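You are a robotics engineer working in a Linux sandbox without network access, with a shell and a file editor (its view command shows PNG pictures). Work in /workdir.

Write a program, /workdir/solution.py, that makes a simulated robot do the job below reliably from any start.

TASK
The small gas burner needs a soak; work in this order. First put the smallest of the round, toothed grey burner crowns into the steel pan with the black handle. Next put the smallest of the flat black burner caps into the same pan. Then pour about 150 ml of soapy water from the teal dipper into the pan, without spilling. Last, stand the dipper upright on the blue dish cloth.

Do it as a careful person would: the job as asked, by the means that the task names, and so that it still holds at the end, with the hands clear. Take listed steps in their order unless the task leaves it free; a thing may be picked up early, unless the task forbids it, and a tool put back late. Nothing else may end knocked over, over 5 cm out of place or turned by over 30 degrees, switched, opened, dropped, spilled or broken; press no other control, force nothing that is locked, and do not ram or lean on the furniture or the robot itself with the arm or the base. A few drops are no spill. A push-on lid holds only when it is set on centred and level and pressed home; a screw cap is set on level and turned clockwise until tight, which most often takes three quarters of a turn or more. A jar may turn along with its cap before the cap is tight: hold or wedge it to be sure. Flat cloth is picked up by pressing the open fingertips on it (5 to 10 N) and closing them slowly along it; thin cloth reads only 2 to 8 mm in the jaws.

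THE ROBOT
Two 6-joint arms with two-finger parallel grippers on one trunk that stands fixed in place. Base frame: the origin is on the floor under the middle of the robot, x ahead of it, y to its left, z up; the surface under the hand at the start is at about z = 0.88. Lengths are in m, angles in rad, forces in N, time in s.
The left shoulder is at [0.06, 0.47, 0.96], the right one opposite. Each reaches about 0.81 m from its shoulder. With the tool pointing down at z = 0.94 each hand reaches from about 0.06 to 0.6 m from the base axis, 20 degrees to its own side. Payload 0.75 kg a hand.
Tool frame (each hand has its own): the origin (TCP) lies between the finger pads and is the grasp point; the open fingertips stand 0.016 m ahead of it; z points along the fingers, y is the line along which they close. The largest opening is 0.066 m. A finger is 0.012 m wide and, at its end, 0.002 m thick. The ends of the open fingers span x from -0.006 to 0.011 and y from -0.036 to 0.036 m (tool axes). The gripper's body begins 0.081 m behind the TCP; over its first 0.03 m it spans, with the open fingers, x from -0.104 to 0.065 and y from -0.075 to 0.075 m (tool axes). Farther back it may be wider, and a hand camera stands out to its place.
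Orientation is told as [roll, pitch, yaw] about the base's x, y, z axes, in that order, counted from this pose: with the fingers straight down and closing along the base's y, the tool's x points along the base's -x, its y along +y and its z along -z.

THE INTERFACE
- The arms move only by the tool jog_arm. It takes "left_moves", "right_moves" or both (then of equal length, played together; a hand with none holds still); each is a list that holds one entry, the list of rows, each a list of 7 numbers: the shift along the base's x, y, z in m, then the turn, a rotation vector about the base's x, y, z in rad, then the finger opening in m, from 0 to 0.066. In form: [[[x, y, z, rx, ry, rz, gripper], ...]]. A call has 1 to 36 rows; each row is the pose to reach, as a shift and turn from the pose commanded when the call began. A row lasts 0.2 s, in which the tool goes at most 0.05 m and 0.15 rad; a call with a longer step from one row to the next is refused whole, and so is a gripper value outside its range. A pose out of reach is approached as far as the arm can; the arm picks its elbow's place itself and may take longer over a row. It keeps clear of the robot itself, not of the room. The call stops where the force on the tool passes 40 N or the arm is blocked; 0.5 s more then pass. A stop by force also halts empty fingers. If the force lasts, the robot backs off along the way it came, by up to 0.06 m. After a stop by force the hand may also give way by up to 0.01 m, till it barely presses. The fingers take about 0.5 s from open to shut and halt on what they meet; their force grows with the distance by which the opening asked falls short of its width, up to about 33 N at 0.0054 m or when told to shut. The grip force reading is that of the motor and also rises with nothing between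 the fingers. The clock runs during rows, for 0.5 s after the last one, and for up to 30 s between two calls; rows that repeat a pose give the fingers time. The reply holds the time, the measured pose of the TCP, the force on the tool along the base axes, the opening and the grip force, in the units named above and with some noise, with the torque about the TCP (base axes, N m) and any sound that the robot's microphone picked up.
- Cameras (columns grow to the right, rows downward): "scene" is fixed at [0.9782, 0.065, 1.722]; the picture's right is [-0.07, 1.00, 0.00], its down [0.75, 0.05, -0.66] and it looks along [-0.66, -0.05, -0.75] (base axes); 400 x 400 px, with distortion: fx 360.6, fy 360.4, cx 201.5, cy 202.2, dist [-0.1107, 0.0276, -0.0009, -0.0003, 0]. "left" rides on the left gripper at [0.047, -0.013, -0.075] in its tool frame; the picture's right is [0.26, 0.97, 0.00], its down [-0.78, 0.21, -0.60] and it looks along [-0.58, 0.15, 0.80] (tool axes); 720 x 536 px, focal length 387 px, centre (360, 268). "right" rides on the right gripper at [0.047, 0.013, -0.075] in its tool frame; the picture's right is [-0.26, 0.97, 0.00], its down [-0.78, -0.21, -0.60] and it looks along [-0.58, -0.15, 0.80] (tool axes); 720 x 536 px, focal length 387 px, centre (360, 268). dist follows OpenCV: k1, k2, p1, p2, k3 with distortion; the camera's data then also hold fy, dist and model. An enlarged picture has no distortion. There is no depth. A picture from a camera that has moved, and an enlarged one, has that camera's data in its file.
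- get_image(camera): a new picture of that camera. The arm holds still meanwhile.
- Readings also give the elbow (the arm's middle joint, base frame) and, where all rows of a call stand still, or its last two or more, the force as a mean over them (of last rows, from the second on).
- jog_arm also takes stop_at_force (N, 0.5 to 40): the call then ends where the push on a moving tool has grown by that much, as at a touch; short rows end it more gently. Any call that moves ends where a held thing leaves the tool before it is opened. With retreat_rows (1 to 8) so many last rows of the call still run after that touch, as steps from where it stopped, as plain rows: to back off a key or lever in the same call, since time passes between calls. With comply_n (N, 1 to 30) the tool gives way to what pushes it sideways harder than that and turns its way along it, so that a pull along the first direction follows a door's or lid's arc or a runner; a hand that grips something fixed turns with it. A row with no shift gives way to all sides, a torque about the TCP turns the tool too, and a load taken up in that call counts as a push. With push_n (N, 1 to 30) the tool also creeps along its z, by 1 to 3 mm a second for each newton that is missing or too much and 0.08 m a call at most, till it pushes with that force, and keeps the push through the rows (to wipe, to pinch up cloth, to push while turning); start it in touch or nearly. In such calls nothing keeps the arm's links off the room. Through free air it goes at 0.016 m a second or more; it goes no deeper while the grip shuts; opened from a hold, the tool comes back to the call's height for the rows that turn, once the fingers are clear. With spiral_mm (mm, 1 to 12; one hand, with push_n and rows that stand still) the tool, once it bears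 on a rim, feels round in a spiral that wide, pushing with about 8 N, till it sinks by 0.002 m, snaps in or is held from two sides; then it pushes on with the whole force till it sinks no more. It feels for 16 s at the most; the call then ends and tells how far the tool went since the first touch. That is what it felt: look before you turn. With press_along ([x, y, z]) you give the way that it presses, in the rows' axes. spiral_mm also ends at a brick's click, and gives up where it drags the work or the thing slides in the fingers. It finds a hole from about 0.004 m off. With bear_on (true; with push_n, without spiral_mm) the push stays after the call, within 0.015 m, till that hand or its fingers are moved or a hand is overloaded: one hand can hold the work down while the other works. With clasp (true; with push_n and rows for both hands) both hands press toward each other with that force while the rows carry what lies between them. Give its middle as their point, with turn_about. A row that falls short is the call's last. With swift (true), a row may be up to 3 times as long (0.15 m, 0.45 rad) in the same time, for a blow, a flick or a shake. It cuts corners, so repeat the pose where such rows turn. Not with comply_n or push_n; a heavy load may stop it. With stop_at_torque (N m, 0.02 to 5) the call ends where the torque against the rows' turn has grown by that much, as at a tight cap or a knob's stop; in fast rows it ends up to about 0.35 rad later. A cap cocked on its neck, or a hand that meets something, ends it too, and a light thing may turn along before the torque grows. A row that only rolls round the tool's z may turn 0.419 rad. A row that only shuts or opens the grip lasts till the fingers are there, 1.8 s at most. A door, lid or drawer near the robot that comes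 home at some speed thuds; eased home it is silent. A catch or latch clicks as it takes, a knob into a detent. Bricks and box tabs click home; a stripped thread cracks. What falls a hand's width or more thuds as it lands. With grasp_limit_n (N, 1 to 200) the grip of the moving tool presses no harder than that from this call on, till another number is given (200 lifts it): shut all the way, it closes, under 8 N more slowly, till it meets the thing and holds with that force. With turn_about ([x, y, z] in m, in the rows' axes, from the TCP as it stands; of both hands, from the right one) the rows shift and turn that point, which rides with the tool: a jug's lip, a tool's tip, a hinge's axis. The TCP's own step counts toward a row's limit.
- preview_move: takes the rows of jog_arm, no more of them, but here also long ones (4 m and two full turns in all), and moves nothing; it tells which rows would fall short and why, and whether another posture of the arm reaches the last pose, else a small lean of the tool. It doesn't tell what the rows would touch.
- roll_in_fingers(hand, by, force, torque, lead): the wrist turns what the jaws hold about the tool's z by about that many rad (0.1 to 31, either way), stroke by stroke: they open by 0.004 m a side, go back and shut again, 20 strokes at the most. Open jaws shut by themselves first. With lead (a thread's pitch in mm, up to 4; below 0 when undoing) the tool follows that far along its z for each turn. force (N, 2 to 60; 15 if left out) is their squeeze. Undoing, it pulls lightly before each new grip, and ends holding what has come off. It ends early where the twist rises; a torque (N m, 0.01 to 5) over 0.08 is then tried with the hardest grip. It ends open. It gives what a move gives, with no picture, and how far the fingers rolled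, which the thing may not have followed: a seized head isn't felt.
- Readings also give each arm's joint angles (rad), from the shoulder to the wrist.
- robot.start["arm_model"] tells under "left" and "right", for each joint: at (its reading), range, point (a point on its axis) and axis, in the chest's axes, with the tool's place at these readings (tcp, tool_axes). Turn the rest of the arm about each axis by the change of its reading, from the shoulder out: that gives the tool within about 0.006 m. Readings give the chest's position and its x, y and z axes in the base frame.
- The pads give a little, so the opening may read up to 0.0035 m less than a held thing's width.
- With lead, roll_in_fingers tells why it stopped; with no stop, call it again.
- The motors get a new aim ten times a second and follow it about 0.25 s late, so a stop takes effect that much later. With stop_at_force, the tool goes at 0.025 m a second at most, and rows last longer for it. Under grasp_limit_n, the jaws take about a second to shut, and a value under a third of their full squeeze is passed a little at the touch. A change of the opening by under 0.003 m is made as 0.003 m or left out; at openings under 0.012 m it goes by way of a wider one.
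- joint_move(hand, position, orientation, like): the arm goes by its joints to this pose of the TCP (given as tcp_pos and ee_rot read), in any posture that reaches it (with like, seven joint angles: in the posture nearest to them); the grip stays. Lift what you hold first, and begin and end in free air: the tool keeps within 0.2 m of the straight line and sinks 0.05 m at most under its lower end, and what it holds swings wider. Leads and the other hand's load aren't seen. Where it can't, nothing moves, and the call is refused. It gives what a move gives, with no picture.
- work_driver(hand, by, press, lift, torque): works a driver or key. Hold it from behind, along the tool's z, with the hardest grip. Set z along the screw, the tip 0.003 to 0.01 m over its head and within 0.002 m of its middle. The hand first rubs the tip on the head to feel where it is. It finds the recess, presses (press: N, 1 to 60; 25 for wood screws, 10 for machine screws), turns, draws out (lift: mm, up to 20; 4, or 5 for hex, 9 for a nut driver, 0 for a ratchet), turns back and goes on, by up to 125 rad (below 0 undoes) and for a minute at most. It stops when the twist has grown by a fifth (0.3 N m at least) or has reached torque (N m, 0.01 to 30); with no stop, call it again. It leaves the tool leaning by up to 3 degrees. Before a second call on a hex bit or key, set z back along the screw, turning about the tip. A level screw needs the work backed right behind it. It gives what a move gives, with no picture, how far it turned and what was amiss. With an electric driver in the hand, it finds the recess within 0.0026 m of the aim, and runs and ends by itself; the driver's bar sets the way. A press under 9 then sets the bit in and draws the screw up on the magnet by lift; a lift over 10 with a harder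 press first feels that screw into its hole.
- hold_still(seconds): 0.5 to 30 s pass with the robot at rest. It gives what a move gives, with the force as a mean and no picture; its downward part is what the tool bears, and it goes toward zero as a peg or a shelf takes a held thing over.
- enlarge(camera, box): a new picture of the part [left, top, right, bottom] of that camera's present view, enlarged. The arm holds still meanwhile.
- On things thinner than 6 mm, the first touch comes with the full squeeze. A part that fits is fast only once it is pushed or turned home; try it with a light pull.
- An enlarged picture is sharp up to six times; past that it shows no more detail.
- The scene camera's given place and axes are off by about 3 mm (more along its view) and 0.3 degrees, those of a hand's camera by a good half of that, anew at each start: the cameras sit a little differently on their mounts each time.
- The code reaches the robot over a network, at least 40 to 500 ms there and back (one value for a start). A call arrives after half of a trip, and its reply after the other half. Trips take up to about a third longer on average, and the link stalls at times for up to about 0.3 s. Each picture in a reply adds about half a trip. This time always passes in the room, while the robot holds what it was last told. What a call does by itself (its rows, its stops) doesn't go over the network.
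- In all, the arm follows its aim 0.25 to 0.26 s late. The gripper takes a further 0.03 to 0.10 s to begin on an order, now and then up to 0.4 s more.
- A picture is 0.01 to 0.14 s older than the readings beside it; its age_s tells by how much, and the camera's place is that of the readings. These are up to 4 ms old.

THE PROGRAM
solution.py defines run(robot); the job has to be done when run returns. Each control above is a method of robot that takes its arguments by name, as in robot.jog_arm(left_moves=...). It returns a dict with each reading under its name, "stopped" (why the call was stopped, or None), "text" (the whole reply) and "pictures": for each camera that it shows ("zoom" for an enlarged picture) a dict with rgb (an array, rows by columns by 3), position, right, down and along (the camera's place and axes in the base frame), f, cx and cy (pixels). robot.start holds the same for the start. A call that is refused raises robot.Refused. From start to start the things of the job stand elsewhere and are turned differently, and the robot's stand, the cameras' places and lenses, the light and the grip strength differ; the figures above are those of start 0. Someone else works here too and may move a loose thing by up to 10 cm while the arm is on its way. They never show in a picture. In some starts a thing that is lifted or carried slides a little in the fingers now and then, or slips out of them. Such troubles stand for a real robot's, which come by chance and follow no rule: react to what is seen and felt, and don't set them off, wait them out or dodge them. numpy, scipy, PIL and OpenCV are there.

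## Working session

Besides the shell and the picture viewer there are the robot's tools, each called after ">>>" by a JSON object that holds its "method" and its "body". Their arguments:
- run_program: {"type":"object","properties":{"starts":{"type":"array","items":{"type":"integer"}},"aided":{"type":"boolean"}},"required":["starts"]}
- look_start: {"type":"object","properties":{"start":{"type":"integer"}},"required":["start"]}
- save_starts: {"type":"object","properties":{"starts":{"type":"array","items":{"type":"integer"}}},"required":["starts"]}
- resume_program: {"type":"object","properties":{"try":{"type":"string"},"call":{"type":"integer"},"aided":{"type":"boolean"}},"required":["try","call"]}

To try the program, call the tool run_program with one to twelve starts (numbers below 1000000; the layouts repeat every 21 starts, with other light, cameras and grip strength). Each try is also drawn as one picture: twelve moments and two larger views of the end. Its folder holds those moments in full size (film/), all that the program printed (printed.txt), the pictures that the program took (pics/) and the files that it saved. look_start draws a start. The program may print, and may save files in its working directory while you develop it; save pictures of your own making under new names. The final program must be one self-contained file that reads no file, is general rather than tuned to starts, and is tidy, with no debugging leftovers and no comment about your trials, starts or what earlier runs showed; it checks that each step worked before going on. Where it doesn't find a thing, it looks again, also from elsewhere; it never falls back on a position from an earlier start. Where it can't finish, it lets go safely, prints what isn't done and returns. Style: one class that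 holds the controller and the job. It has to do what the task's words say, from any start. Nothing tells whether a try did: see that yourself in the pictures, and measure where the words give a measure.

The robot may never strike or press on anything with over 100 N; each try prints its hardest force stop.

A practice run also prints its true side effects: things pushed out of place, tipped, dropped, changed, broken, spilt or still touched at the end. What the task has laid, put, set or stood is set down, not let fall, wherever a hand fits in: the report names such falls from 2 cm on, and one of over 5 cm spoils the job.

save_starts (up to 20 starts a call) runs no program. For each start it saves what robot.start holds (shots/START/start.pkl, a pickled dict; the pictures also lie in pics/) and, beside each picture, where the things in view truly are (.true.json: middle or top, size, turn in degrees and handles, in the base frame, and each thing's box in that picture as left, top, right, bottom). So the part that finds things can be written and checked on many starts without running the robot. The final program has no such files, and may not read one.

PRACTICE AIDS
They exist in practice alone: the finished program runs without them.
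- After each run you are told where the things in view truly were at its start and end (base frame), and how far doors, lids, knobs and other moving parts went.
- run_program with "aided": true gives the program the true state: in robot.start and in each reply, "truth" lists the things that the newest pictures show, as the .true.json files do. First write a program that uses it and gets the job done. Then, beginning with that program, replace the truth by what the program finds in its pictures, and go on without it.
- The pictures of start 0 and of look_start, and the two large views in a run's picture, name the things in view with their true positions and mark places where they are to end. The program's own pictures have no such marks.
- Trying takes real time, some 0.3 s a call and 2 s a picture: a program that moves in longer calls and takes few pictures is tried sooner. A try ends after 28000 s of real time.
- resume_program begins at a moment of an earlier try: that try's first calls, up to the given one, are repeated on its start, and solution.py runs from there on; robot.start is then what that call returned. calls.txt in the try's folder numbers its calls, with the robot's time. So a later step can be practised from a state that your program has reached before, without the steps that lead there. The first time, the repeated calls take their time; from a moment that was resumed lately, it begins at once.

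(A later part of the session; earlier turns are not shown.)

```bash
cd /workdir && cat dev/harness.py dev/ed.py dev/dbg.py dev/mont.py; ls runs/011_start42 runs/011_start42/film; ls shots | head -30
```

```text
# ======== debug harness (practice only) ========
import pickle, time, traceback, functools
np.set_printoptions(precision=4, suppress=True, linewidth=200)
LOG=[]; TRUTH={}; OUT=[]
def say(*a): OUT.append(' '.join(str(x) for x in a))
def true_place(name):
    key={'pan':'milk pan','dipper':'water dipper','cap':'small burner cap','crown':'small burner crown','cloth':'dish cloth'}[name]
    t=TRUTH.get(key)
    if t is None: return np.full(3,np.nan)
    if name in('pan','dipper'):
        p=np.array(t['handles'][0])-{'pan':.16,'dipper':.135}[name]*heading(np.radians(t['yaw'])); p[2]=t['foot_top_z'][0]; return p
    return np.r_[t['centre'][:2],t.get('foot_top_z',[.88])[0]]
class Spy:
    def __init__(s,r):
        s.r=r; s.start=r.start; s.Refused=r.Refused; s.t=0; s.add('start',{},r.start)
    def add(s,n,k,o):
        for t in o.get('truth',[]): TRUTH[t['name']]=t
        s.t=o.get('time_s',s.t)
        o=dict(o); o['pictures']={c:{**p,'rgb':None,'jpg':cv2.imencode('.png' if c=='zoom' else '.jpg',p['rgb'],[cv2.IMWRITE_JPEG_QUALITY,95])[1]} for c,p in o.get('pictures',{}).items()}
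        LOG.append((n,k,o))
        x=[l for l in o.get('text','').split('\n') if not l.startswith(('left_','right_','time','chest','taken')) and 'joints allow' not in l and 'times;' not in l and l]
        if n!='start' and (x or o.get('stopped')): say('   >>',len(LOG)-1,o.get('stopped'),x)
    def __getattr__(s,n):
        def f(**k):
            o=getattr(s.r,n)(**k); s.add(n,k,o); return o
        return f
def brief(x):
    if isinstance(x,Record): return getattr(x,'name','view')
    if isinstance(x,np.ndarray) and x.shape==(4,4): return f'<{origin(x)} y{np.degrees(yaw_of(x)):.0f} l{np.degrees(lean_of(x)):.1f}>'
    if isinstance(x,np.ndarray): return str(x) if x.size<8 else '[..]'
    if isinstance(x,float): return f'{x:.4g}'
    if callable(x) or isinstance(x,list): return '.'
    return str(x)
DEPTH=[0]; STATE=[]
def trace(name,extra=None):
    if not hasattr(Soak,name): return
    f=getattr(Soak,name)
    @functools.wraps(f)
    def g(s,*a,**k):
        DEPTH[0]+=1; n0=len(LOG); c=time.process_time()
        try: r=f(s,*a,**k)
        finally: DEPTH[0]-=1
        say(' '*DEPTH[0]+f'[{n0}-{len(LOG)-1} t{s.robot.t:.0f} c{time.process_time()-c:.1f}] {name}({", ".join(map(brief,a))}) -> {brief(r)}',extra(s,r,*a) if extra else '')
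        return r
    setattr(Soak,name,g)
def err(s,kind):
    return f'err {((origin(s.places[kind.name])-true_place(kind.name))*1000).round(1)} yaw {np.degrees(yaw_of(s.places[kind.name])):.1f}' if kind.name in s.places else ''
def moved(s,r,arm,frame,*a):
    t=s.tool(arm); return f'miss {((origin(t)-origin(frame))*1000).round(1)} {np.degrees(turn_vector(t[:3,:3]@frame[:3,:3].T)).round(1)} F {LOG[-1][2].get(arm.name+"_force")} m {margin(arm,arm.angles):.2f}'
trace('move',moved); trace('travel',moved)
trace('grip',lambda s,r,arm,*a:f'gap {arm.gap} F {LOG[-1][2].get(arm.name+"_force")} z {s.tool(arm)[2,3]:.4f}')
trace('look_for',lambda s,r,k,*a:err(s,k))
trace('sight',lambda s,r,arm,k,*a:err(s,k)+f' dq {np.degrees(arm.offsets).round(1)} T {(arm.shift*1000).round(1)} m {(arm.mount_shift*1000).round(1)}')
trace('lies_in_pan',lambda s,r,k:err(s,k)+f' true rel {((true_place(k.name)-true_place("pan"))*1000).round(1)} tilt {TRUTH.get("small burner "+k.name,{}).get("tilt")} pan {true_place("pan")}')
for n in ['find_cloth','plan_pinch','plan_setting','pick','set_in_pan','watch_dipper','take_dipper','carry','tip','gauge','pour','stand_dipper','set_down','plan_pour','bring']: trace(n)
_fit=fit
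def fit(view,kind,frame,spread,reach):
    r=_fit(view,kind,frame,spread,reach)
    say(' '*DEPTH[0]+f' . fit {kind.name} pic {len(LOG)-1} {brief(r[0])} share {r[1]:.2f}')
    STATE.append((len(LOG)-1,kind.name,view.frame.copy(),frame,r[0],r[1]))
    return r
def run(robot):
    spy=Spy(robot); s=None
    try:
        s=Soak(spy); (experiment if 'experiment' in globals() else Soak.run)(s)
    except Exception: say(traceback.format_exc()); print(traceback.format_exc()[-300:])
    finally:
        open('trace.txt','w').write('\n'.join(OUT)+'\n')
        pickle.dump(LOG,open('log.pkl','wb')); pickle.dump(STATE,open('fits.pkl','wb'))
def edit(*pairs,path='/workdir/dev/main.py'):
    s=open(path).read()
    for a,b in pairs:
        assert s.count(a)==1,(s.count(a),a)
        s=s.replace(a,b)
    open(path,'w').write(s)
def swap(start,end,new,path='/workdir/dev/main.py'):
    s=open(path).read(); assert s.count(start)==1,(s.count(start),start)
    a=s.index(start); b=s.index(end,a+1)
    open(path,'w').write(s[:a]+new+s[b:])
import pickle,glob,json,sys
sys.path.insert(0,'/workdir/dev')
import numpy as np,cv2
np.set_printoptions(precision=4,suppress=True,linewidth=180)
def logs(pat):
    for f in sorted(glob.glob(f'/workdir/runs/{pat}/log.pkl')): yield f.split('/')[-2],pickle.load(open(f,'rb'))
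def tile(ims,cols,out='/tmp/m.png',w=None):
    if w: ims=[cv2.resize(i,(w,i.shape[0]*w//i.shape[1]),interpolation=cv2.INTER_AREA) for i in ims]
    h=max(i.shape[0] for i in ims); w=max(i.shape[1] for i in ims); rows=(len(ims)+cols-1)//cols
    W=np.zeros((h*rows,w*cols,3),np.uint8)
    for k,i in enumerate(ims):
        if i.ndim==2: i=np.dstack([i]*3)
        W[k//cols*h:k//cols*h+i.shape[0],k%cols*w:k%cols*w+i.shape[1]]=i
    cv2.imwrite(out,W[...,::-1])
def dots(im,uv,col,k=1):
    for u in np.reshape(uv,(-1,2)):
        if np.all(np.abs(u)<5000): cv2.circle(im,(int(u[0]*k),int(u[1]*k)),1,col,-1)
def label(im,t,row=0): cv2.putText(im,str(t),(3,14+16*row),0,.5,(255,0,0),1)
def hd(a): return np.array([np.cos(a),np.sin(a),0])
def true_things(truth):
    T={t['name']:t for t in truth}; o={}
    for n,k,d in [('milk pan','pan',.16),('water dipper','dipper',.135)]:
        if n in T:
            t=T[n]; y=np.radians(t['yaw']); P=np.array(t['handles'][0])-d*hd(y); P[2]=.88; o[k]=(P,y)
    for n,k in [('small burner cap','cap'),('small burner crown','crown'),('dish cloth','cloth')]:
        if n in T: P=np.array(T[n]['centre']); P[2]=.88; o[k]=(P,0.)
    return o
def shot(s):
    st=pickle.load(open(f'/workdir/shots/{s}/start.pkl','rb'))
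    return st,true_things(json.load(open(f'/workdir/shots/{s}/pics/000_scene.true.json'))['things'])
def unpack(p):
    if p.get('rgb') is None: p=dict(p,rgb=cv2.imdecode(p['jpg'],1))
    return p
import sys
from PIL import Image, ImageDraw
def mont(files,out,cols=3,w=None):
    ims=[Image.open(f).convert('RGB') for f in files]
    w=w or max(i.width for i in ims)
    ims=[i.resize((w,int(i.height*w/i.width))) for i in ims]
    h=max(i.height for i in ims)
    rows=(len(ims)+cols-1)//cols
    W=Image.new('RGB',(w*cols,h*rows))
    for k,(i,f) in enumerate(zip(ims,files)):
        ImageDraw.Draw(i).text((3,3),'/'.join(f.split('/')[-3:]).replace('/pics',''),fill=(255,0,0))
        W.paste(i,((k%cols)*w,(k//cols)*h))
    W.save(out)
if __name__=='__main__':
    mont(sys.argv[4:],sys.argv[1],int(sys.argv[2]),int(sys.argv[3]))
runs/011_start42:
calls.txt
film
film.png
fits.pkl
log.pkl
pics
printed.txt
solution.py
trace.txt

runs/011_start42/film:
00_0s.png
01_7s.png
02_14s.png
03_33s.png
04_48s.png
05_62s.png
06_74s.png
07_96s.png
08_115s.png
09_137s.png
10_170s.png
11_200s.png
0
1
10
11
12
13
14
15
16
17
18
19
2
20
3
4
5
6
7
8
9
```

View /workdir/runs/011_start42/film.png

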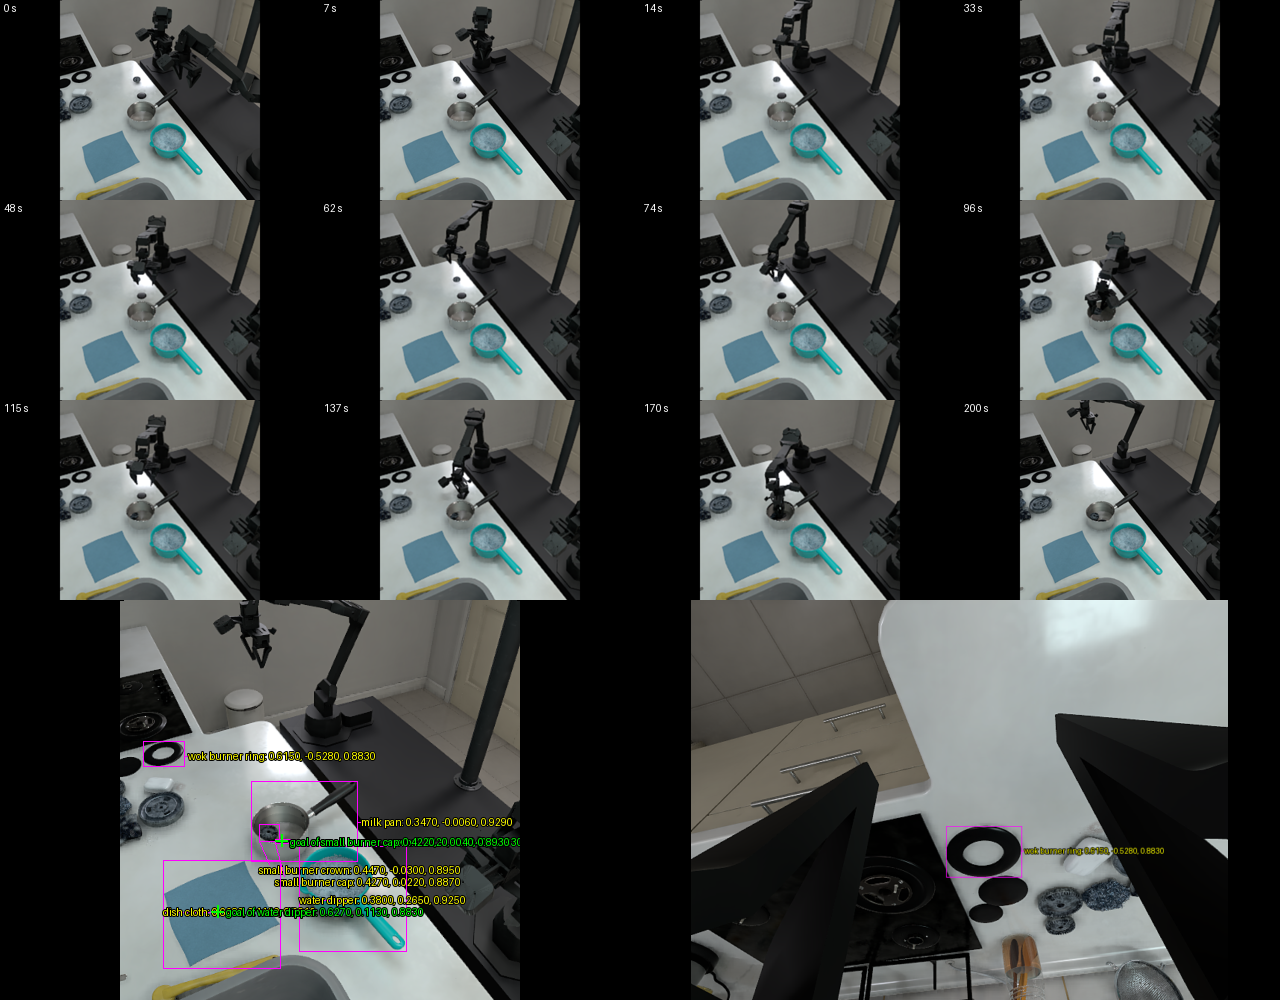

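```bash
cd /workdir && grep -v ' \. fit' runs/011_start42/trace.txt | cut -c1-230; cat dev/t4.py | head -120
```

```text
[1-1 t6 c0.0] travel(left, <[0.26   0.4701 1.13  ] y180 l0.0>) -> True miss [0.  3.5 5.9] [-0.9  0.1 -0.1] F [10.4, -0.7, 8.3] m 0.35
[3-3 t6 c0.1] look_for(pan, [ 0.412 -0.008  0.951], 0.02) -> True err [-5.2 -7.4  0. ] yaw -170.3
[5-5 t6 c0.1] look_for(dipper, [0.379 0.197 0.962], 0.02) -> True err [-4.4 -4.4  0. ] yaw 95.7
[7-7 t6 c0.1] look_for(cap, [ 0.3395 -0.1825  0.883 ], 0.02) -> True err [-4.7 -7.6  0. ] yaw 0.0
[9-9 t6 c0.1] look_for(crown, [ 0.309 -0.329  0.895], 0.02) -> True err [ -5.4 -11.    0. ] yaw 0.1
[10-10 t14 c0.0] travel(right, <[ 0.2774 -0.2463  1.0691] y-134 l11.5>) -> True miss [-1.5 -2.3  1.2] [ 0.4  1.  -0.1] F [8.3, 10.7, 7.9] m 0.81
[11-11 t14 c0.1] sight(right, cap) -> True err [-4.2 -7.4 -0. ] yaw 0.3 dq [ 0.2 -0.4 -0.1 -1.2 -1.6 -0.2] T [-7.9 -2.1  0. ] m [ 0.1  0.1 -0. ]
[12-12 t21 c0.0] travel(right, <[ 0.3095 -0.2519  1.0159] y-69 l22.9>) -> True miss [-2.3  0.1  0.7] [-0.7  0.9  1. ] F [-1.2, 1.1, 7.2] m 1.03
[13-13 t21 c0.1] sight(right, cap) -> True err [-4.5 -7.4  0.3] yaw 0.3 dq [ 0.2 -0.4 -0.  -1.6 -2.1 -0.3] T [-11.1  -2.7  -0.6] m [0.2 0.3 0. ]
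[14-15 t33 c0.0] travel(right, <[ 0.2914 -0.1833  1.0508] y163 l5.7>) -> True miss [-0.4  0.1  0.5] [-0.2 -1.5 -0.6] F [1.3, 1.8, 7.1] m 0.74
[16-16 t33 c0.1] sight(right, cap) -> True err [-3.9 -7.6  0.4] yaw -0.1 dq [ 0.2 -0.2  0.  -1.7 -2.8 -0.2] T [-14.9  -4.3  -1.1] m [ 0.5 -0.1  0.1]
[17-17 t39 c0.0] travel(right, <[ 0.3638 -0.0705  1.0703] y-127 l8.6>) -> True miss [-1.9  1.9 -4.8] [0.2 1.7 0.6] F [-17.5, -20.9, -13.1] m 0.48
[18-18 t39 c0.1] sight(right, pan) -> True err [-6.6 -7.7  0.5] yaw -168.7 dq [ 0.7  0.1 -0.2 -1.9 -3.  -0.2] T [-15.3  -6.7  -0.9] m [ 0.5 -0.1  0.1]
 [19-19 t41 c0.0] grip(right, 0.066) -> None gap 0.066 F [-14.2, -17.1, -9.8] z 1.0641
 [20-20 t41 c0.1] look_for(crown, [ 0.3086 -0.328   0.88  ], 0.03) -> False err [ -5.4 -11.    0. ] yaw 0.1
 [22-22 t41 c0.1] look_for(crown, [ 0.347 -0.165  0.895], 0.02) -> False err [ -5.4 -11.    0. ] yaw 0.1
 [23-23 t41 c0.1] look_for(crown, [ 0.309 -0.323  0.895], 0.02) -> False err [ -5.4 -11.    0. ] yaw 0.1
 [24-24 t41 c0.1] look_for(crown, [ 0.297 -0.473  0.895], 0.02) -> False err [ -5.4 -11.    0. ] yaw 0.1
 [25-25 t41 c0.0] look_for(crown, [ 0.309 -0.365  0.895], 0.02) -> False err [ -5.4 -11.    0. ] yaw 0.1
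 [26-26 t41 c0.1] look_for(crown, [ 0.213 -0.297  0.895], 0.02) -> False err [ -5.4 -11.    0. ] yaw 0.1
 [27-27 t41 c0.1] look_for(crown, [ 0.607 -0.473  0.895], 0.02) -> False err [ -5.4 -11.    0. ] yaw 0.1
 [28-28 t41 c0.1] look_for(crown, [ 0.443 -0.079  0.895], 0.02) -> False err [ -5.4 -11.    0. ] yaw 0.1
 [29-29 t41 c0.1] look_for(crown, [ 0.259 -0.377  0.895], 0.02) -> False err [ -5.4 -11.    0. ] yaw 0.1
 [30-30 t48 c0.0] travel(left, <[0.26   0.4701 1.13  ] y180 l0.0>) -> True miss [ 0.3  0.4 -1. ] [-0.   0.4  0. ] F [-0.3, 1.7, 6.5] m 0.36
 [31-31 t55 c0.0] travel(right, <[ 0.26   -0.4699  1.13  ] y180 l0.0>) -> True miss [-1.4 -5.6  6.2] [-0.5 -0.7 -0.5] F [7.5, 1.7, 4.2] m 0.31
 [33-33 t55 c0.1] look_for(crown, [ 0.309 -0.329  0.895], 0.02) -> True err [ -5.4 -11.    0. ] yaw 0.1
 [34-33 t55 c0.0] plan_pinch(crown) -> <[0.0017 0.001  0.019 ] y-150 l0.0> 
 [34-34 t60 c0.0] travel(right, <[ 0.3103 -0.327   1.009 ] y-150 l0.0>) -> True miss [-5.3  1.3 -2.8] [0.1 0.1 0.6] F [1.3, 0.8, 7.3] m 0.77
 [35-35 t62 c0.0] move(right, <[ 0.3103 -0.327   1.009 ] y-150 l0.0>, 0.5, 0.003) -> True miss [ 0.2 -0.2 -1.7] [-0.   0.1  0. ] F [-11.0, -5.5, -7.0] m 0.77
 [36-36 t62 c0.1] sight(right, crown) -> True err [-4.9 -8.5  0.6] yaw 0.1 dq [ 0.7  0.1 -0.  -2.  -3.5 -0.3] T [-17.4  -8.8  -1. ] m [ 0.5 -0.4  0.3]
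 [37-37 t65 c0.0] move(right, <[ 0.3108 -0.3245  0.9596] y-150 l0.0>, 0.5, 0.003) -> True miss [-0.2  0.4  1.9] [ 0.1  0.1 -0.1] F [1.8, 2.2, 7.0] m 0.91
 [38-38 t65 c0.1] sight(right, crown) -> True err [-4.9 -8.9  0.5] yaw 0.1 dq [ 0.7  0.1  0.  -2.  -3.7 -0.3] T [-18.4  -9.5  -1.3] m [ 0.4 -0.5  0.4]
 [39-39 t68 c0.0] move(right, <[ 0.3108 -0.3249  0.9285] y-150 l0.0>, 0.5, 0.003) -> True miss [-1.1 -1.  -0.1] [-0.  -0.2  0.3] F [2.1, 1.5, 7.1] m 1.01
 [40-40 t68 c0.1] sight(right, crown) -> True err [-5.5 -9.2  0.5] yaw -0.0 dq [ 0.7  0.1  0.  -2.  -3.7 -0.3] T [-18.6  -9.9  -1.8] m [ 0.3 -0.5  0.5]
 [41-41 t70 c0.0] move(right, <[ 0.3102 -0.3252  0.9245] y-150 l0.0>, 0.3, 0.0012) -> True miss [ 0.3 -0.5 -0.7] [-0.1  0.   0.3] F [0.1, 0.8, 6.2] m 1.01
 [42-42 t72 c0.0] move(right, <[ 0.3102 -0.3252  0.8995] y-150 l0.0>, 0.3) -> True miss [ 0.2 -0.1 -0.3] [-0.2  0.2 -0. ] F [3.0, 0.4, 7.2] m 0.97
 [43-43 t74 c0.0] grip(right, 0) -> None gap 0.046 F [1.5, -0.4, 7.0] z 0.8987
 [44-44 t78 c0.0] move(right, <[ 0.31  -0.326  1.   ] y-150 l0.4>, 0.6) -> True miss [ 1.4  0.8 -1. ] [ 0.1  0.  -0.7] F [1.5, 0.2, -9.0] m 0.77
[19-44 t78 c1.3] pick(crown) -> True 
 [45-45 t78 c0.1] look_for(pan, [ 0.4104 -0.0076  0.8805], 0.03) -> True err [-5.  -7.5  0. ] yaw -169.7
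 [46-45 t78 c0.4] plan_setting(crown) -> <[ 0.0201 -0.0174  0.031 ] y-80 l15.5> 
 [46-46 t85 c0.0] travel(right, <[ 0.4055 -0.0249  1.0074] y-80 l15.5>) -> True miss [-4.5  3.7 -6.3] [-0.8  0.9 -0.3] F [-5.8, -9.7, -2.4] m 0.11
 [47-49 t90 c0.0] move(right, <[ 0.4095 -0.0249  0.9929] y-80 l15.5>, 0.5, 0.002) -> True miss [ 0.2  0.4 -0.7] [0.2 0.1 0. ] F [4.5, 8.0, -2.2] m 0.27
 [50-50 t90 c0.1] look_for(pan, [ 0.412  -0.0075  0.88  ], 0.12) -> True err [-5.  -7.6  0. ] yaw -169.2
 [51-53 t97 c0.0] move(right, <[ 0.4241 -0.0249  0.9399] y-80 l15.5>, 0.4, 0.002) -> True miss [ 0.7 -0.6 -0.1] [-0.  -0.1 -0.1] F [2.2, 3.3, 5.1] m 0.39
 [54-54 t100 c0.0] move(right, <[ 0.4321 -0.0249  0.911 ] y-80 l15.5>, 0.3, 0.003) -> True miss [-1.8 -0.  -1.2] [0.  0.1 0.2] F [5.9, 9.5, 7.0] m 0.37
 [55-55 t102 c0.0] grip(right, 0.053) -> None gap 0.053 F [6.5, 8.2, 5.0] z 0.9078
 [56-56 t106 c0.0] move(right, <[ 0.4055 -0.0249  1.0074] y-80 l15.5>, 0.4) -> True miss [ 1.1 -0.6  3.2] [-0.2 -0.1 -0.7] F [-12.9, -20.1, -7.0] m 0.10
[45-56 t106 c0.6] set_in_pan(crown) -> True 
 [57-57 t108 c0.0] grip(right, 0.066) -> None gap 0.066 F [-13.8, -19.3, -6.8] z 1.0112
 [58-58 t112 c0.0] travel(right, <[ 0.364  -0.0707  1.0703] y-127 l8.6>) -> True miss [  0.2  -0.8 -10.2] [ 0.6  0.  -0.8] F [12.0, 15.4, 4.7] m 0.50
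 [59-59 t112 c0.1] sight(right, pan) -> True err [-8.1 -4.5 -0.1] yaw -172.5 dq [ 1.   0.1  0.1 -2.1 -3.8 -0.3] T [-17.9 -10.6  -1.6] m [ 0.3 -0.5  0.5]
[57-60 t112 c0.2] lies_in_pan(crown) -> True err [-10.1  -5.2  16.6] yaw -0.8 true rel [ 25.2 -21.4  -5. ] tilt 29 pan [ 0.4198 -0.0086  0.88  ]
 [61-61 t116 c0.0] grip(right, 0.066) -> None gap 0.066 F [7.7, 9.2, 0.3] z 1.0611
 [62-62 t116 c0.1] look_for(cap, [ 0.3401 -0.1826  0.8804], 0.03) -> True err [-4.7 -7.5  0. ] yaw 0.0
 [63-62 t116 c0.0] plan_pinch(cap) -> <[0.002 0.    0.013] y180 l0.0> 
 [63-63 t121 c0.0] travel(right, <[ 0.3413 -0.1825  1.003 ] y180 l0.0>) -> True miss [ 0.3 -3.9  6.3] [-0.2 -1.3  0.4] F [3.1, 4.8, 6.1] m 0.68
 [64-64 t123 c0.0] move(right, <[ 0.3413 -0.1825  1.003 ] y180 l0.0>, 0.5, 0.003) -> True miss [ 0.  -0.2  2.2] [ 0.3 -0.6 -0.1] F [-11.6, -12.0, -5.8] m 0.68
 [65-65 t123 c0.1] sight(right, cap) -> True err [-5.6 -8.  -0.7] yaw -0.1 dq [ 1.  -0.   0.1 -2.1 -3.7 -0.2] T [-17.3 -10.1  -1.7] m [ 0.4 -0.4  0.4]
 [66-66 t126 c0.0] move(right, <[ 0.3404 -0.183   0.9523] y180 l0.0>, 0.5, 0.003) -> True miss [-0.8 -0.6  0. ] [0.2 0.3 0.1] F [1.9, 1.8, 6.3] m 0.84
 [67-67 t126 c0.1] sight(right, cap) -> True err [-5.7 -8.3 -0.4] yaw -0.1 dq [ 1.  -0.1  0.1 -2.2 -3.6 -0.2] T [-16.6  -9.6  -2. ] m [ 0.5 -0.3  0.4]
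 [68-68 t129 c0.0] move(right, <[ 0.3403 -0.1833  0.9126] y180 l0.0>, 0.5, 0.003) -> True miss [-1.1  1.   0.3] [-0.  -0.   0.3] F [2.9, 1.5, 6.1] m 0.93
 [69-69 t129 c0.1] sight(right, cap) -> True err [-5.6 -7.4  0.1] yaw -0.0 dq [ 1.  -0.1  0.1 -2.1 -3.6 -0.3] T [-16.6  -9.7  -1.8] m [ 0.4 -0.3  0.4]
 [70-72 t135 c0.0] move(right, <[ 0.3404 -0.1824  0.9091] y180 l0.0>, 0.3, 0.0012) -> True miss [-0.4  1.8 -0.5] [0.2 0.1 0. ] F [0.6, 2.1, -5.7] m 0.92
 [73-73 t137 c0.0] move(right, <[ 0.3404 -0.1824  0.8931] y180 l0.0>, 0.3) -> True miss [ 0.3 -1.1  1.9] [ 0.3 -0.3  0.1] F [0.6, 0.7, 6.2] m 0.91
 [74-74 t139 c0.0] grip(right, 0) -> None gap 0.0526 F [-3.5, -2.7, 4.1] z 0.8946
 [75-75 t142 c0.0] move(right, <[ 0.341  -0.1838  1.    ] y-180 l0.4>, 0.6) -> True miss [ 1.3 -0.5 -4.3] [-0.8  0.6 -0.3] F [0.1, 0.4, -9.7] m 0.69
[61-75 t142 c0.5] pick(cap) -> True 
 [76-76 t142 c0.1] look_for(pan, [ 0.4116 -0.0131  0.8799], 0.03) -> True err [-5.3 -4.9  0. ] yaw -174.3
 [77-76 t142 c1.9] plan_setting(cap) -> <[0.0017 0.0213 0.0345] y-19 l20.6> 
   >> 78 None ['right hand out of reach, approached as far as the arm can: row 17 (row 17: the arm is stretched; short by 0.006 m and 0.087 rad)']
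 [77-78 t156 c0.0] travel(right, <[ 0.4161 -0.0275  1.0081] y-19 l20.6>) -> True miss [ -4.4 -16.1  48.3] [ -4.8   8.9 -24.9] F [1.4, 1.0, 0.8] m -0.01
 [79-81 t165 c0.0] move(right, <[ 0.4161 -0.0222  0.994 ] y-19 l20.6>, 0.5, 0.002) -> True miss [ 1.7 -0.2 -9. ] [-0.6  0.7  0.1] F [23.7, 24.2, 6.0] m 0.50
 [82-82 t165 c0.1] look_for(pan, [ 0.4144 -0.0135  0.88  ], 0.12) -> True err [-5.1 -5.7  0. ] yaw -172.3
 [83-85 t172 c0.0] move(right, <[ 0.4161 -0.0028  0.9426] y-19 l20.6>, 0.4, 0.002) -> True miss [-0.3  0.6 -0.4] [-0.1 -0.1  0.1] F [5.9, 6.0, 0.8] m 0.45
 [86-87 t176 c0.0] move(right, <[0.4161 0.0077 0.9145] y-19 l20.6>, 0.3, 0.003) -> True miss [-1.   1.9  0.9] [0.  0.3 0. ] F [-21.3, -23.0, -5.3] m 0.39
 [88-88 t178 c0.0] grip(right, 0.06) -> None gap 0.0596 F [-19.6, -21.8, -4.8] z 0.9162
 [89-89 t182 c0.0] move(right, <[ 0.4161 -0.0275  1.0081] y-19 l20.6>, 0.4) -> True miss [ 8.9 10.7 -5.8] [-0.3  0.5  0.8] F [-4.0, -3.7, -9.7] m 0.30
[76-89 t182 c2.1] set_in_pan(cap) -> True 
 [90-90 t184 c0.0] grip(right, 0.066) -> None gap 0.0656 F [-5.1, -5.3, -3.7] z 1.0050
 [91-91 t192 c0.0] travel(right, <[ 0.366  -0.077   1.0703] y-128 l8.6>) -> True miss [-8.1 -1.6 -8.8] [5.5 6.1 5. ] F [20.3, 21.1, 9.9] m 0.53
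 [92-92 t192 c0.2] sight(right, pan) -> False err [-6.9 -9.5  0. ] yaw -172.3 dq [ 1.  -0.1  0.1 -2.1 -3.6 -0.3] T [-16.6  -9.7  -1.8] m [ 0.4 -0.3  0.4]
[90-93 t192 c0.3] lies_in_pan(cap) -> True err [-7.  -7.  -2.1] yaw 0.0 true rel [ 5.4 26.8  5. ] tilt 0 pan [ 0.4216 -0.0048  0.88  ]
[94-94 t200 c0.0] travel(right, <[ 0.26   -0.4699  1.13  ] y180 l0.0>) -> True miss [ 14.9 -26.2  11.5] [-0.  -2.4  0.5] F [10.3, 0.5, 7.8] m 0.32
import pickle,json,sys
sys.path.insert(0,'dev')
from kin import *
np.set_printoptions(precision=1,suppress=True,linewidth=180)
for r in ['008_start0','008_start1']:
    L=pickle.load(open(f'runs/{r}/log.pkl','rb')); cm=pickle.load(open(f'runs/{r}/cm.pkl','rb'))
    A=Arm(L[0][2],'right'); qp=A.at
    for i,p,R in cm[:26]:
        o=L[i][2]; q=np.array(o['right_joint angles'])[A.idx]
        qc,e=A.ik(p,R,q); _,_,J,_=A.fk(q,True)
        print(i,'dq',(qc-qp)*57.3,'err mrad',(q-qc)*1000,'tau',J.T@np.r_[o['right_force'],o['right_torque']],'dp',(o['right_tcp_pos']-p)*1000); qp=qc
```

```bash
cd /workdir && for r in 007_start0 008_start0 008_start1 009_start0; do echo $r; ls runs/$r runs/$r/pics | head -40 | tr '\n' ' '; echo; done; tail -80 runs/009_start0/solution.py; cat runs/009_start0/printed.txt | head -60
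```

```text
007_start0
runs/007_start0: calls.txt film film.png log.pkl pics printed.txt solution.py  runs/007_start0/pics: 000_left.json 000_left.png 000_right.json 000_right.png 000_scene.json 000_scene.png 004_right.json 004_right.png 005_zoom.json 005_zoom.png 008_left.json 008_left.png 011_left.json 011_left.png 014_scene.json 014_scene.png 015_zoom.json 015_zoom.png 016_left.json 016_left.png 018_scene.json 018_scene.png 019_left.json 019_left.png 021_scene.json 021_scene.png 022_left.json 022_left.png 024_scene.json 024_scene.png 
008_start0
runs/008_start0: calls.txt cm.pkl film film.png log.pkl pics printed.txt solution.py  runs/008_start0/pics: 000_left.json 000_left.png 000_right.json 000_right.png 000_scene.json 000_scene.png 002_right.json 002_right.png 004_right.json 004_right.png 006_right.json 006_right.png 009_right.json 009_right.png 011_right.json 011_right.png 013_right.json 013_right.png 016_right.json 016_right.png 018_right.json 018_right.png 020_right.json 020_right.png 023_right.json 023_right.png 026_right.json 026_right.png 029_right.json 
008_start1
runs/008_start1: calls.txt cm.pkl film film.png log.pkl pics printed.txt solution.py  runs/008_start1/pics: 000_left.json 000_left.png 000_right.json 000_right.png 000_scene.json 000_scene.png 002_right.json 002_right.png 004_right.json 004_right.png 007_right.json 007_right.png 009_right.json 009_right.png 011_right.json 011_right.png 014_right.json 014_right.png 016_right.json 016_right.png 019_right.json 019_right.png 021_right.json 021_right.png 024_right.json 024_right.png 026_right.json 026_right.png 029_right.json 
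009_start0
runs/009_start0: calls.txt film film.png log.pkl pics printed.txt solution.py  runs/009_start0/pics: 000_left.json 000_left.png 000_right.json 000_right.png 000_scene.json 000_scene.png 006_zoom.json 006_zoom.png 011_zoom.json 011_zoom.png 016_zoom.json 016_zoom.png 
            if x or out['stopped']: print('   >>',len(s.log)-1,out['stopped'],x)
        return out
    def pose(s,h):
        return np.array(s.last[h+'_tcp_pos']), rpy(*s.last[h+'_ee_rot'])
    def go(s,h,p,R,grip=None,step=.04,turn=.12,**k):
        p0,Ra=s.pose(h)
        if grip is not None: s.grip[h]=grip
        d=np.array(p)-p0; w=lg(R@Ra.T)
        return s.rel(h,d,w,step,turn,**k)
    def rel(s,h,d,w,step=.04,turn=.12,**k):
        d=np.array(d,float);w=np.array(w,float)
        n=int(min(36,max(1,np.ceil(np.linalg.norm(d)/step),np.ceil(np.linalg.norm(w)/turn))))
        rows=[[*map(float,d*(i+1)/n),*map(float,w*(i+1)/n),s.grip[h]] for i in range(n)]
        return s.call('jog_arm',**{h+'_moves':[rows]},**k)
    def fine(s,h,p,R,n=3,**k):
        for i in range(n):
            s.go(h,p,R,**k); p0,Ra=s.pose(h)
            if np.linalg.norm(p-p0)<.0015 and np.linalg.norm(lg(R@Ra.T))<.01: break
    def jaws(s,h,g,**k):
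        s.grip[h]=g
        return s.call('jog_arm',**{h+'_moves':[[[0,0,0,0,0,0,g]]*3]},**k)
    def zoom(s,P,w=40,cam='scene'):
        u,v=proj(s.scene,P)
        return s.call('enlarge',camera=cam,box=[int(u-w),int(v-w),int(u+w),int(v+w)])
    def show(s,h,tag=''):
        o=s.last; print(tag,len(s.log)-1,o['time_s'],o[h+'_tcp_pos'],o[h+'_ee_rot'],'F',o[h+'_force'],o[h+'_torque'],'gap',o[h+'_finger_gap'],o[h+'_grip_force'],'q',o[h+'_joint angles'])
    def save(s): pickle.dump(s.log,open('log.pkl','wb'))
    def path(s,h,fn,n,**k):
        p0,Ra=fn(0.); rows=[]
        for i in range(n):
            u=(i+1)/n; u=u*u*(3-2*u)
            p,R=fn(u); rows.append([*map(float,p-p0),*map(float,lg(R@Ra.T)),s.grip[h]])
        return s.call('jog_arm',**{h+'_moves':[rows]},**k)
class Arm:
    def __init__(s,start,h):
        m=start['arm_model'][h]; s.idx=[0,1,3,4,5,6]
        c=np.array(start['chest position'])
        s.at=np.array(m['at'])[s.idx]; s.rng=np.array(m['range'])[s.idx]
        s.pt=np.array(m['point'])[s.idx]+c; s.ax=np.array(m['axis'])[s.idx]; s.ax/=np.linalg.norm(s.ax,axis=1)[:,None]
        s.tcp=np.array(m['tcp'])+c; s.R=Rot.from_matrix(np.array(m['tool_axes']).T).as_matrix()
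    def fk(s,q,jac=False):
        R=np.eye(3);t=np.zeros(3);A=[];P=[]
        for a,p,d in zip(s.ax,s.pt,q-s.at):
            A.append(R@a);P.append(R@p+t)
            r=rv(a*d); t=t+R@(p-r@p); R=R@r
        p=R@s.tcp+t
        if jac:
            A=np.array(A);P=np.array(P)
            return p,R@s.R,np.vstack([np.cross(A,p-P).T,A.T]),P
        return p,R@s.R
    def ik(s,p,R,q):
        q=np.array(q,float)
        for i in range(60):
            pp,RR,J,_=s.fk(q,True)
            e=np.r_[p-pp,.2*Rot.from_matrix(R@RR.T).as_rotvec()]
            if np.linalg.norm(e)<1e-5: break
            J=J*np.array([1,1,1,.2,.2,.2])[:,None]
            d=np.linalg.solve(J.T@J+1e-5*np.eye(6),J.T@e)
            q=q+d*min(1,.4/np.abs(d).max())
        return q,np.linalg.norm(e)
    def margin(s,q): return np.minimum(q-s.rng[:,0],s.rng[:,1]-q)
def run(robot):
    b=B(robot); h='right'; A=Arm(robot.start,h)
    c=b.scene; P=np.array([.52,-.17,.98])
    v=P-c['position']; v/=np.linalg.norm(v)
    y=np.cross([0,0,-1],v); y/=np.linalg.norm(y); y=y*np.sign(y[1]); z=np.cross(v,y); R=np.c_[v,y,z]
    print(R)
    b.fine(h,P,R); b.jaws(h,.054); b.zoom(P-z*.04,33)
    b.fine(h,P,R@rv([0,0,np.pi/2])); b.zoom(P-z*.04,33)
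    b.fine(h,P,R@rv([0,0,-np.pi/2])); b.zoom(P-z*.04,33)
    # joint play
    for h,p,R in [('right',[.3,-.3,1.0],rpy(0,0,0)),('right',[.48,-.18,1.0],rpy(0,0,0)),('left',[.4,.35,1.05],rpy(0,-.5,-1))]:
        A=Arm(robot.start,h)
        b.go(h,np.array(p),R)
        qc=np.array(b.last[h+'_joint angles'])[A.idx]; q0=qc.copy()
        for s in [1]*5+[-1]*10+[1]*10:
            p0,Ra=A.fk(qc); qc=qc+s*np.array([1,1,-1,1,1,1])*.012; p1,Rb=A.fk(qc)
            b.call('jog_arm',**{h+'_moves':[[[*map(float,p1-p0),*map(float,lg(Rb@Ra.T)),b.grip[h]]]*2]})
            print(h,((qc-q0)*1000).round(),((np.array(b.last[h+'_joint angles'])[A.idx]-qc)*1000).round())
    b.save()
[[-0.5073 -0.4564  0.731 ]
 [-0.2602  0.8898  0.3749]
 [-0.8215  0.     -0.5702]]
   >> 10 None ['right hand out of reach, approached as far as the arm can: row 7 (row 7: joint 6 at its end (1 is at the shoulder); short by 0.003 m and 0.122 rad)']
   >> 11 None ['right hand out of reach, approached as far as the arm can: row 2 (row 2: joint 6 at its end (1 is at the shoulder); short by 0.002 m and 0.122 rad)']
   >> 12 None ['right hand out of reach, approached as far as the arm can: row 2 (row 2: joint 6 at its end (1 is at the shoulder); short by 0.002 m and 0.122 rad)']
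right [ 12.  12. -12.  12.  12.  12.] [  6. -12.  12.  -7.   6.   2.]
right [ 24.  24. -24.  24.  24.  24.] [  4. -26.  19. -10.   1.   0.]
right [ 36.  36. -36.  36.  36.  36.] [  8. -26.  14. -12.   4.   4.]
right [ 48.  48. -48.  48.  48.  48.] [  8. -27.  12. -11.   8.   2.]
right [ 60.  60. -60.  60.  60.  60.] [  5. -27.  13.  -6.   3.  -3.]
right [ 48.  48. -48.  48.  48.  48.] [ 14. -15.   1.  -8.  12.   7.]
right [ 36.  36. -36.  36.  36.  36.] [10. -3. -6. -3. 13.  4.]
right [ 24.  24. -24.  24.  24.  24.] [10.  5. -7. -1. 15.  5.]
right [ 12.  12. -12.  12.  12.  12.] [ 9.  5. -5. -3. 16.  7.]
right [0. 0. 0. 0. 0. 0.] [11.  1. -3. -7. 11.  0.]
right [-12. -12.  12. -12. -12. -12.] [  9.   6. -10.  -2.  17.   1.]
right [-24. -24.  24. -24. -24. -24.] [10. -3. -3. -4. 12.  4.]
right [-36. -36.  36. -36. -36. -36.] [ 7.  3. -6. -1. 17. -3.]
right [-48. -48.  48. -48. -48. -48.] [ 7. -1. -2. -3. 12. -1.]
right [-60. -60.  60. -60. -60. -60.] [ 8. -3. -2. -3. 10. -5.]
right [-48. -48.  48. -48. -48. -48.] [  5. -17.  10.  -4.   6.  -3.]
right [-36. -36.  36. -36. -36. -36.] [  0. -29.  11.  -2.   7. -10.]
right [-24. -24.  24. -24. -24. -24.] [  3. -29.  13.  -6.   5.  -6.]
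right [-12. -12.  12. -12. -12. -12.] [  4. -25.  11.  -7.   7.  -8.]
right [0. 0. 0. 0. 0. 0.] [  7. -27.  13.  -7.   7.   0.]
right [ 12.  12. -12.  12.  12.  12.] [  6. -26.  12. -10.   4.  -5.]
right [ 24.  24. -24.  24.  24.  24.] [  4. -26.  12. -12.   8.   2.]
right [ 36.  36. -36.  36.  36.  36.] [  1. -28.  14.  -6.   3.  -5.]
right [ 48.  48. -48.  48.  48.  48.] [  3. -27.  15.  -6.   3.  -3.]
right [ 60.  60. -60.  60.  60.  60.] [  3. -25.  13.  -8.   5.  -3.]
right [ 12.  12. -12.  12.  12.  12.] [-3.  2. -7. -8.  5. -3.]
right [ 24.  24. -24.  24.  24.  24.] [-3. -3.  1. -6. -3. -1.]
right [ 36.  36. -36.  36.  36.  36.] [-1.  1. -2. -6.  0.  3.]
right [ 48.  48. -48.  48.  48.  48.] [ -3.  -1.  -1. -11.  -1.   3.]
right [ 60.  60. -60.  60.  60.  60.] [-6.  1. -1. -2.  1. -7.]
right [ 48.  48. -48.  48.  48.  48.] [ -3.  13. -15.  -1.  13.  -1.]
right [ 36.  36. -36.  36.  36.  36.] [  1.  25. -16.  -6.   6.  -1.]
right [ 24.  24. -24.  24.  24.  24.] [  1.  37. -18.  -1.   5.  -3.]
right [ 12.  12. -12.  12.  12.  12.] [  0.  46. -21.  -0.  10.   6.]
right [0. 0. 0. 0. 0. 0.] [  2.  44. -21.  -3.  10.   6.]
right [-12. -12.  12. -12. -12. -12.] [  2.  42. -17.  -2.   5.   4.]
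right [-24. -24.  24. -24. -24. -24.] [  0.  47. -22.   2.  10.   0.]
right [-36. -36.  36. -36. -36. -36.] [  1.  45. -20.   1.   8.   0.]
right [-48. -48.  48. -48. -48. -48.] [ -1.  45. -22.   3.   7.  -2.]
right [-60. -60.  60. -60. -60. -60.] [  3.  48. -25.  -3.   9.  -1.]
right [-48. -48.  48. -48. -48. -48.] [ -4.  36. -13.  -6.   6.  -7.]
right [-36. -36.  36. -36. -36. -36.] [-4. 22. -1. -6. -5. -6.]
right [-24. -24.  24. -24. -24. -24.] [-4. 10. -1. -4.  1. -5.]
right [-12. -12.  12. -12. -12. -12.] [-4.  2. -2. -5. -1. -3.]
right [0. 0. 0. 0. 0. 0.] [-5. -2.  2. -5. -2. -3.]
right [ 12.  12. -12.  12.  12.  12.] [-7. -3.  7. -3. -5. -3.]
right [ 24.  24. -24.  24.  24.  24.] [-3. -3.  3. -8. -3.  1.]
right [ 36.  36. -36.  36.  36.  36.] [-4. -1.  1. -4.  0. -4.]
right [ 48.  48. -48.  48.  48.  48.] [-3.  1. -1. -9.  0.  1.]
right [ 60.  60. -60.  60.  60.  60.] [-4.  3. -5. -7.  6.  0.]
left [ 12.  12. -12.  12.  12.  12.] [ -8.   3.  12.   5.  -3. -17.]
left [ 24.  24. -24.  24.  24.  24.] [-4.  2. 14. -1. -8. -5.]
left [ 36.  36. -36.  36.  36.  36.] [ -4.  -0.  12.  -1.  -4. -10.]
left [ 48.  48. -48.  48.  48.  48.] [ -6.   6.  12.   2.  -1. -10.]
```

View /workdir/runs/009_start0/film.png

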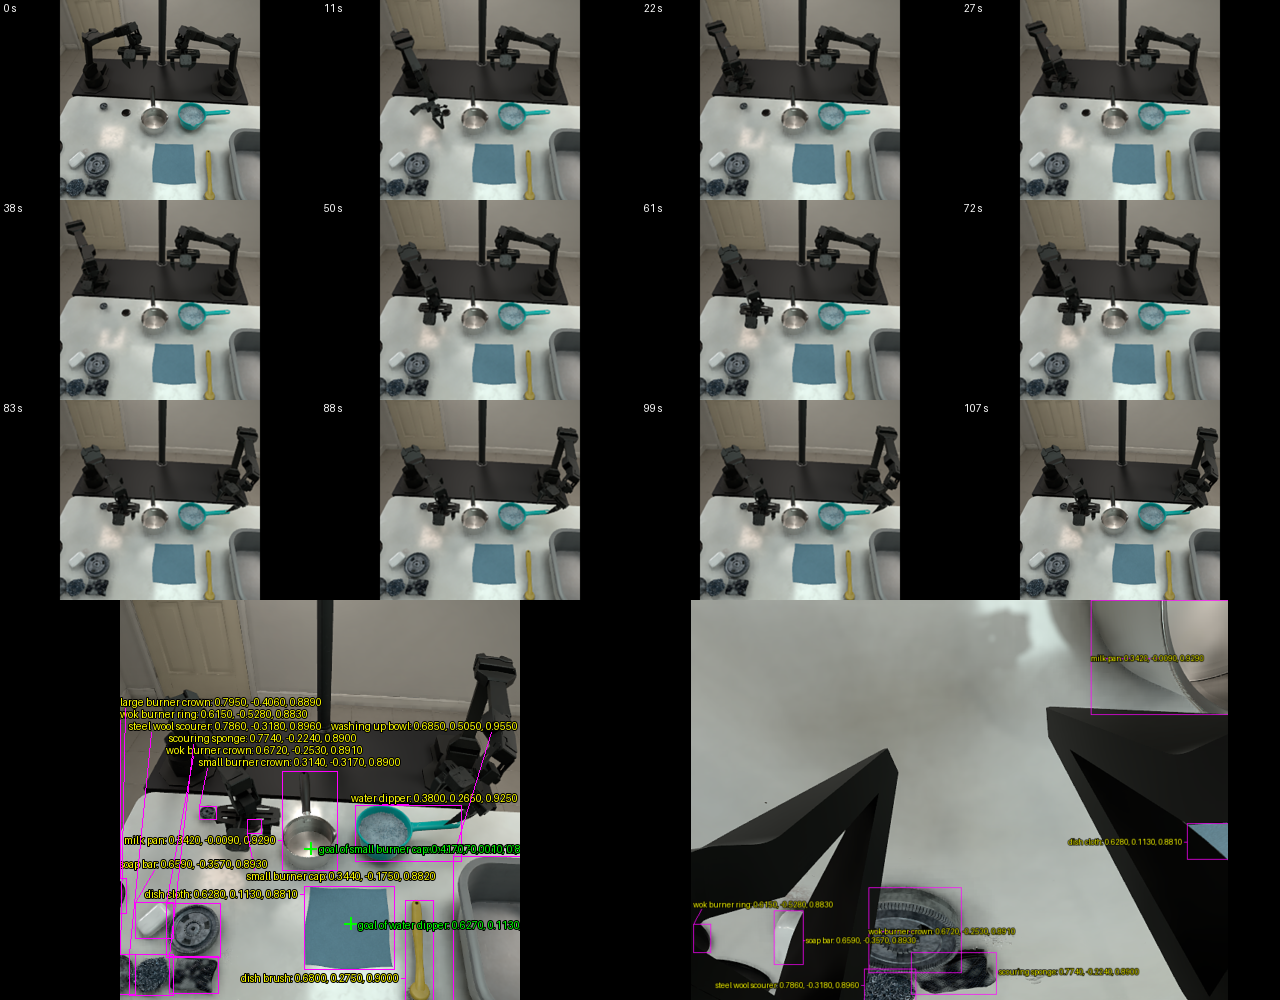

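```bash
cd /workdir && ls runs/008_start0/pics/*.png | xargs -n1 basename | tr '\n' ' '; echo; sed -n '/^def run/,$p' runs/008_start0/solution.py; tail -30 runs/008_start0/printed.txt | cut -c1-260
```

```text
000_left.png 000_right.png 000_scene.png 002_right.png 004_right.png 006_right.png 009_right.png 011_right.png 013_right.png 016_right.png 018_right.png 020_right.png 023_right.png 026_right.png 029_right.png 031_right.png 033_right.png 036_right.png 038_right.png 040_right.png 042_right.png 045_right.png 047_right.png 050_right.png 052_right.png 055_right.png 058_right.png 060_right.png 062_right.png 065_right.png 067_right.png 069_right.png 072_right.png 074_right.png 077_right.png 079_right.png 081_right.png 084_right.png 086_right.png 089_right.png 091_right.png 095_right.png 096_zoom.png 100_right.png 101_zoom.png 
def run(robot):
    b=B(robot); h='right'; A=Arm(robot.start,h); rng=np.random.default_rng(1)
    cp,cR=b.pose(h); q=A.at.copy(); cm=[]
    def to(p,R):
        nonlocal cp,cR,q
        qq,e=A.ik(p,R,q)
        if e>1e-3 or A.margin(qq).min()<.15: return False
        q=qq; o=b.rel(h,p-cp,lg(R@cR.T)); cp,cR=p,R; cm.append((len(b.log)-1,p,R)); return True
    for n in ['small burner cap','small burner crown']:
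        c=np.array(b.T[n]['centre'])
        for k,(z,yaw,pit) in enumerate([(.2,0,0),(.15,0,0),(.10,0,0),(.06,0,0),(.04,0,0),(.12,.7,0),(.12,-.7,0),(.2,-.7,-.3),(.2,.7,-.3),(.22,0,-.3),(.12,-1.4,0),(.15,1.2,0)]):
            R=rv([0,0,yaw])@rpy(0,pit,0); p=c-R[:,2]*z+R[:,0]*z*.15
            if to(p,R): b.call('get_image',camera=h)
    for k in range(14):
        R=rv([0,0,rng.uniform(-.3,1.2)])@rpy(rng.uniform(-.2,.2),rng.uniform(-.3,.1),0)
        if to(np.array([rng.uniform(.2,.4),rng.uniform(-.4,-.1),rng.uniform(1.03,1.13)]),R): b.call('get_image',camera=h)
    if b.T['small burner crown']['centre'][1]<-.3:
      for n in ['small burner cap','small burner crown']:
        c=np.array(b.T[n]['centre']); R=rv([0,0,-.3])@rpy(0,-.55,0)
        to(c+[-.05,0.01,.1],R); to(c+[-.05,0.01,.035],R);  o=b.call('get_image',camera=h)
        u,v=proj(o['pictures'][h],c); b.call('enlarge',camera=h,box=[int(u-120),int(v-90),int(u+120),int(v+90)])
        to(c+[-.05,0.01,.1],R)
    b.save(); pickle.dump(cm,open('cm.pkl','wb'))
```

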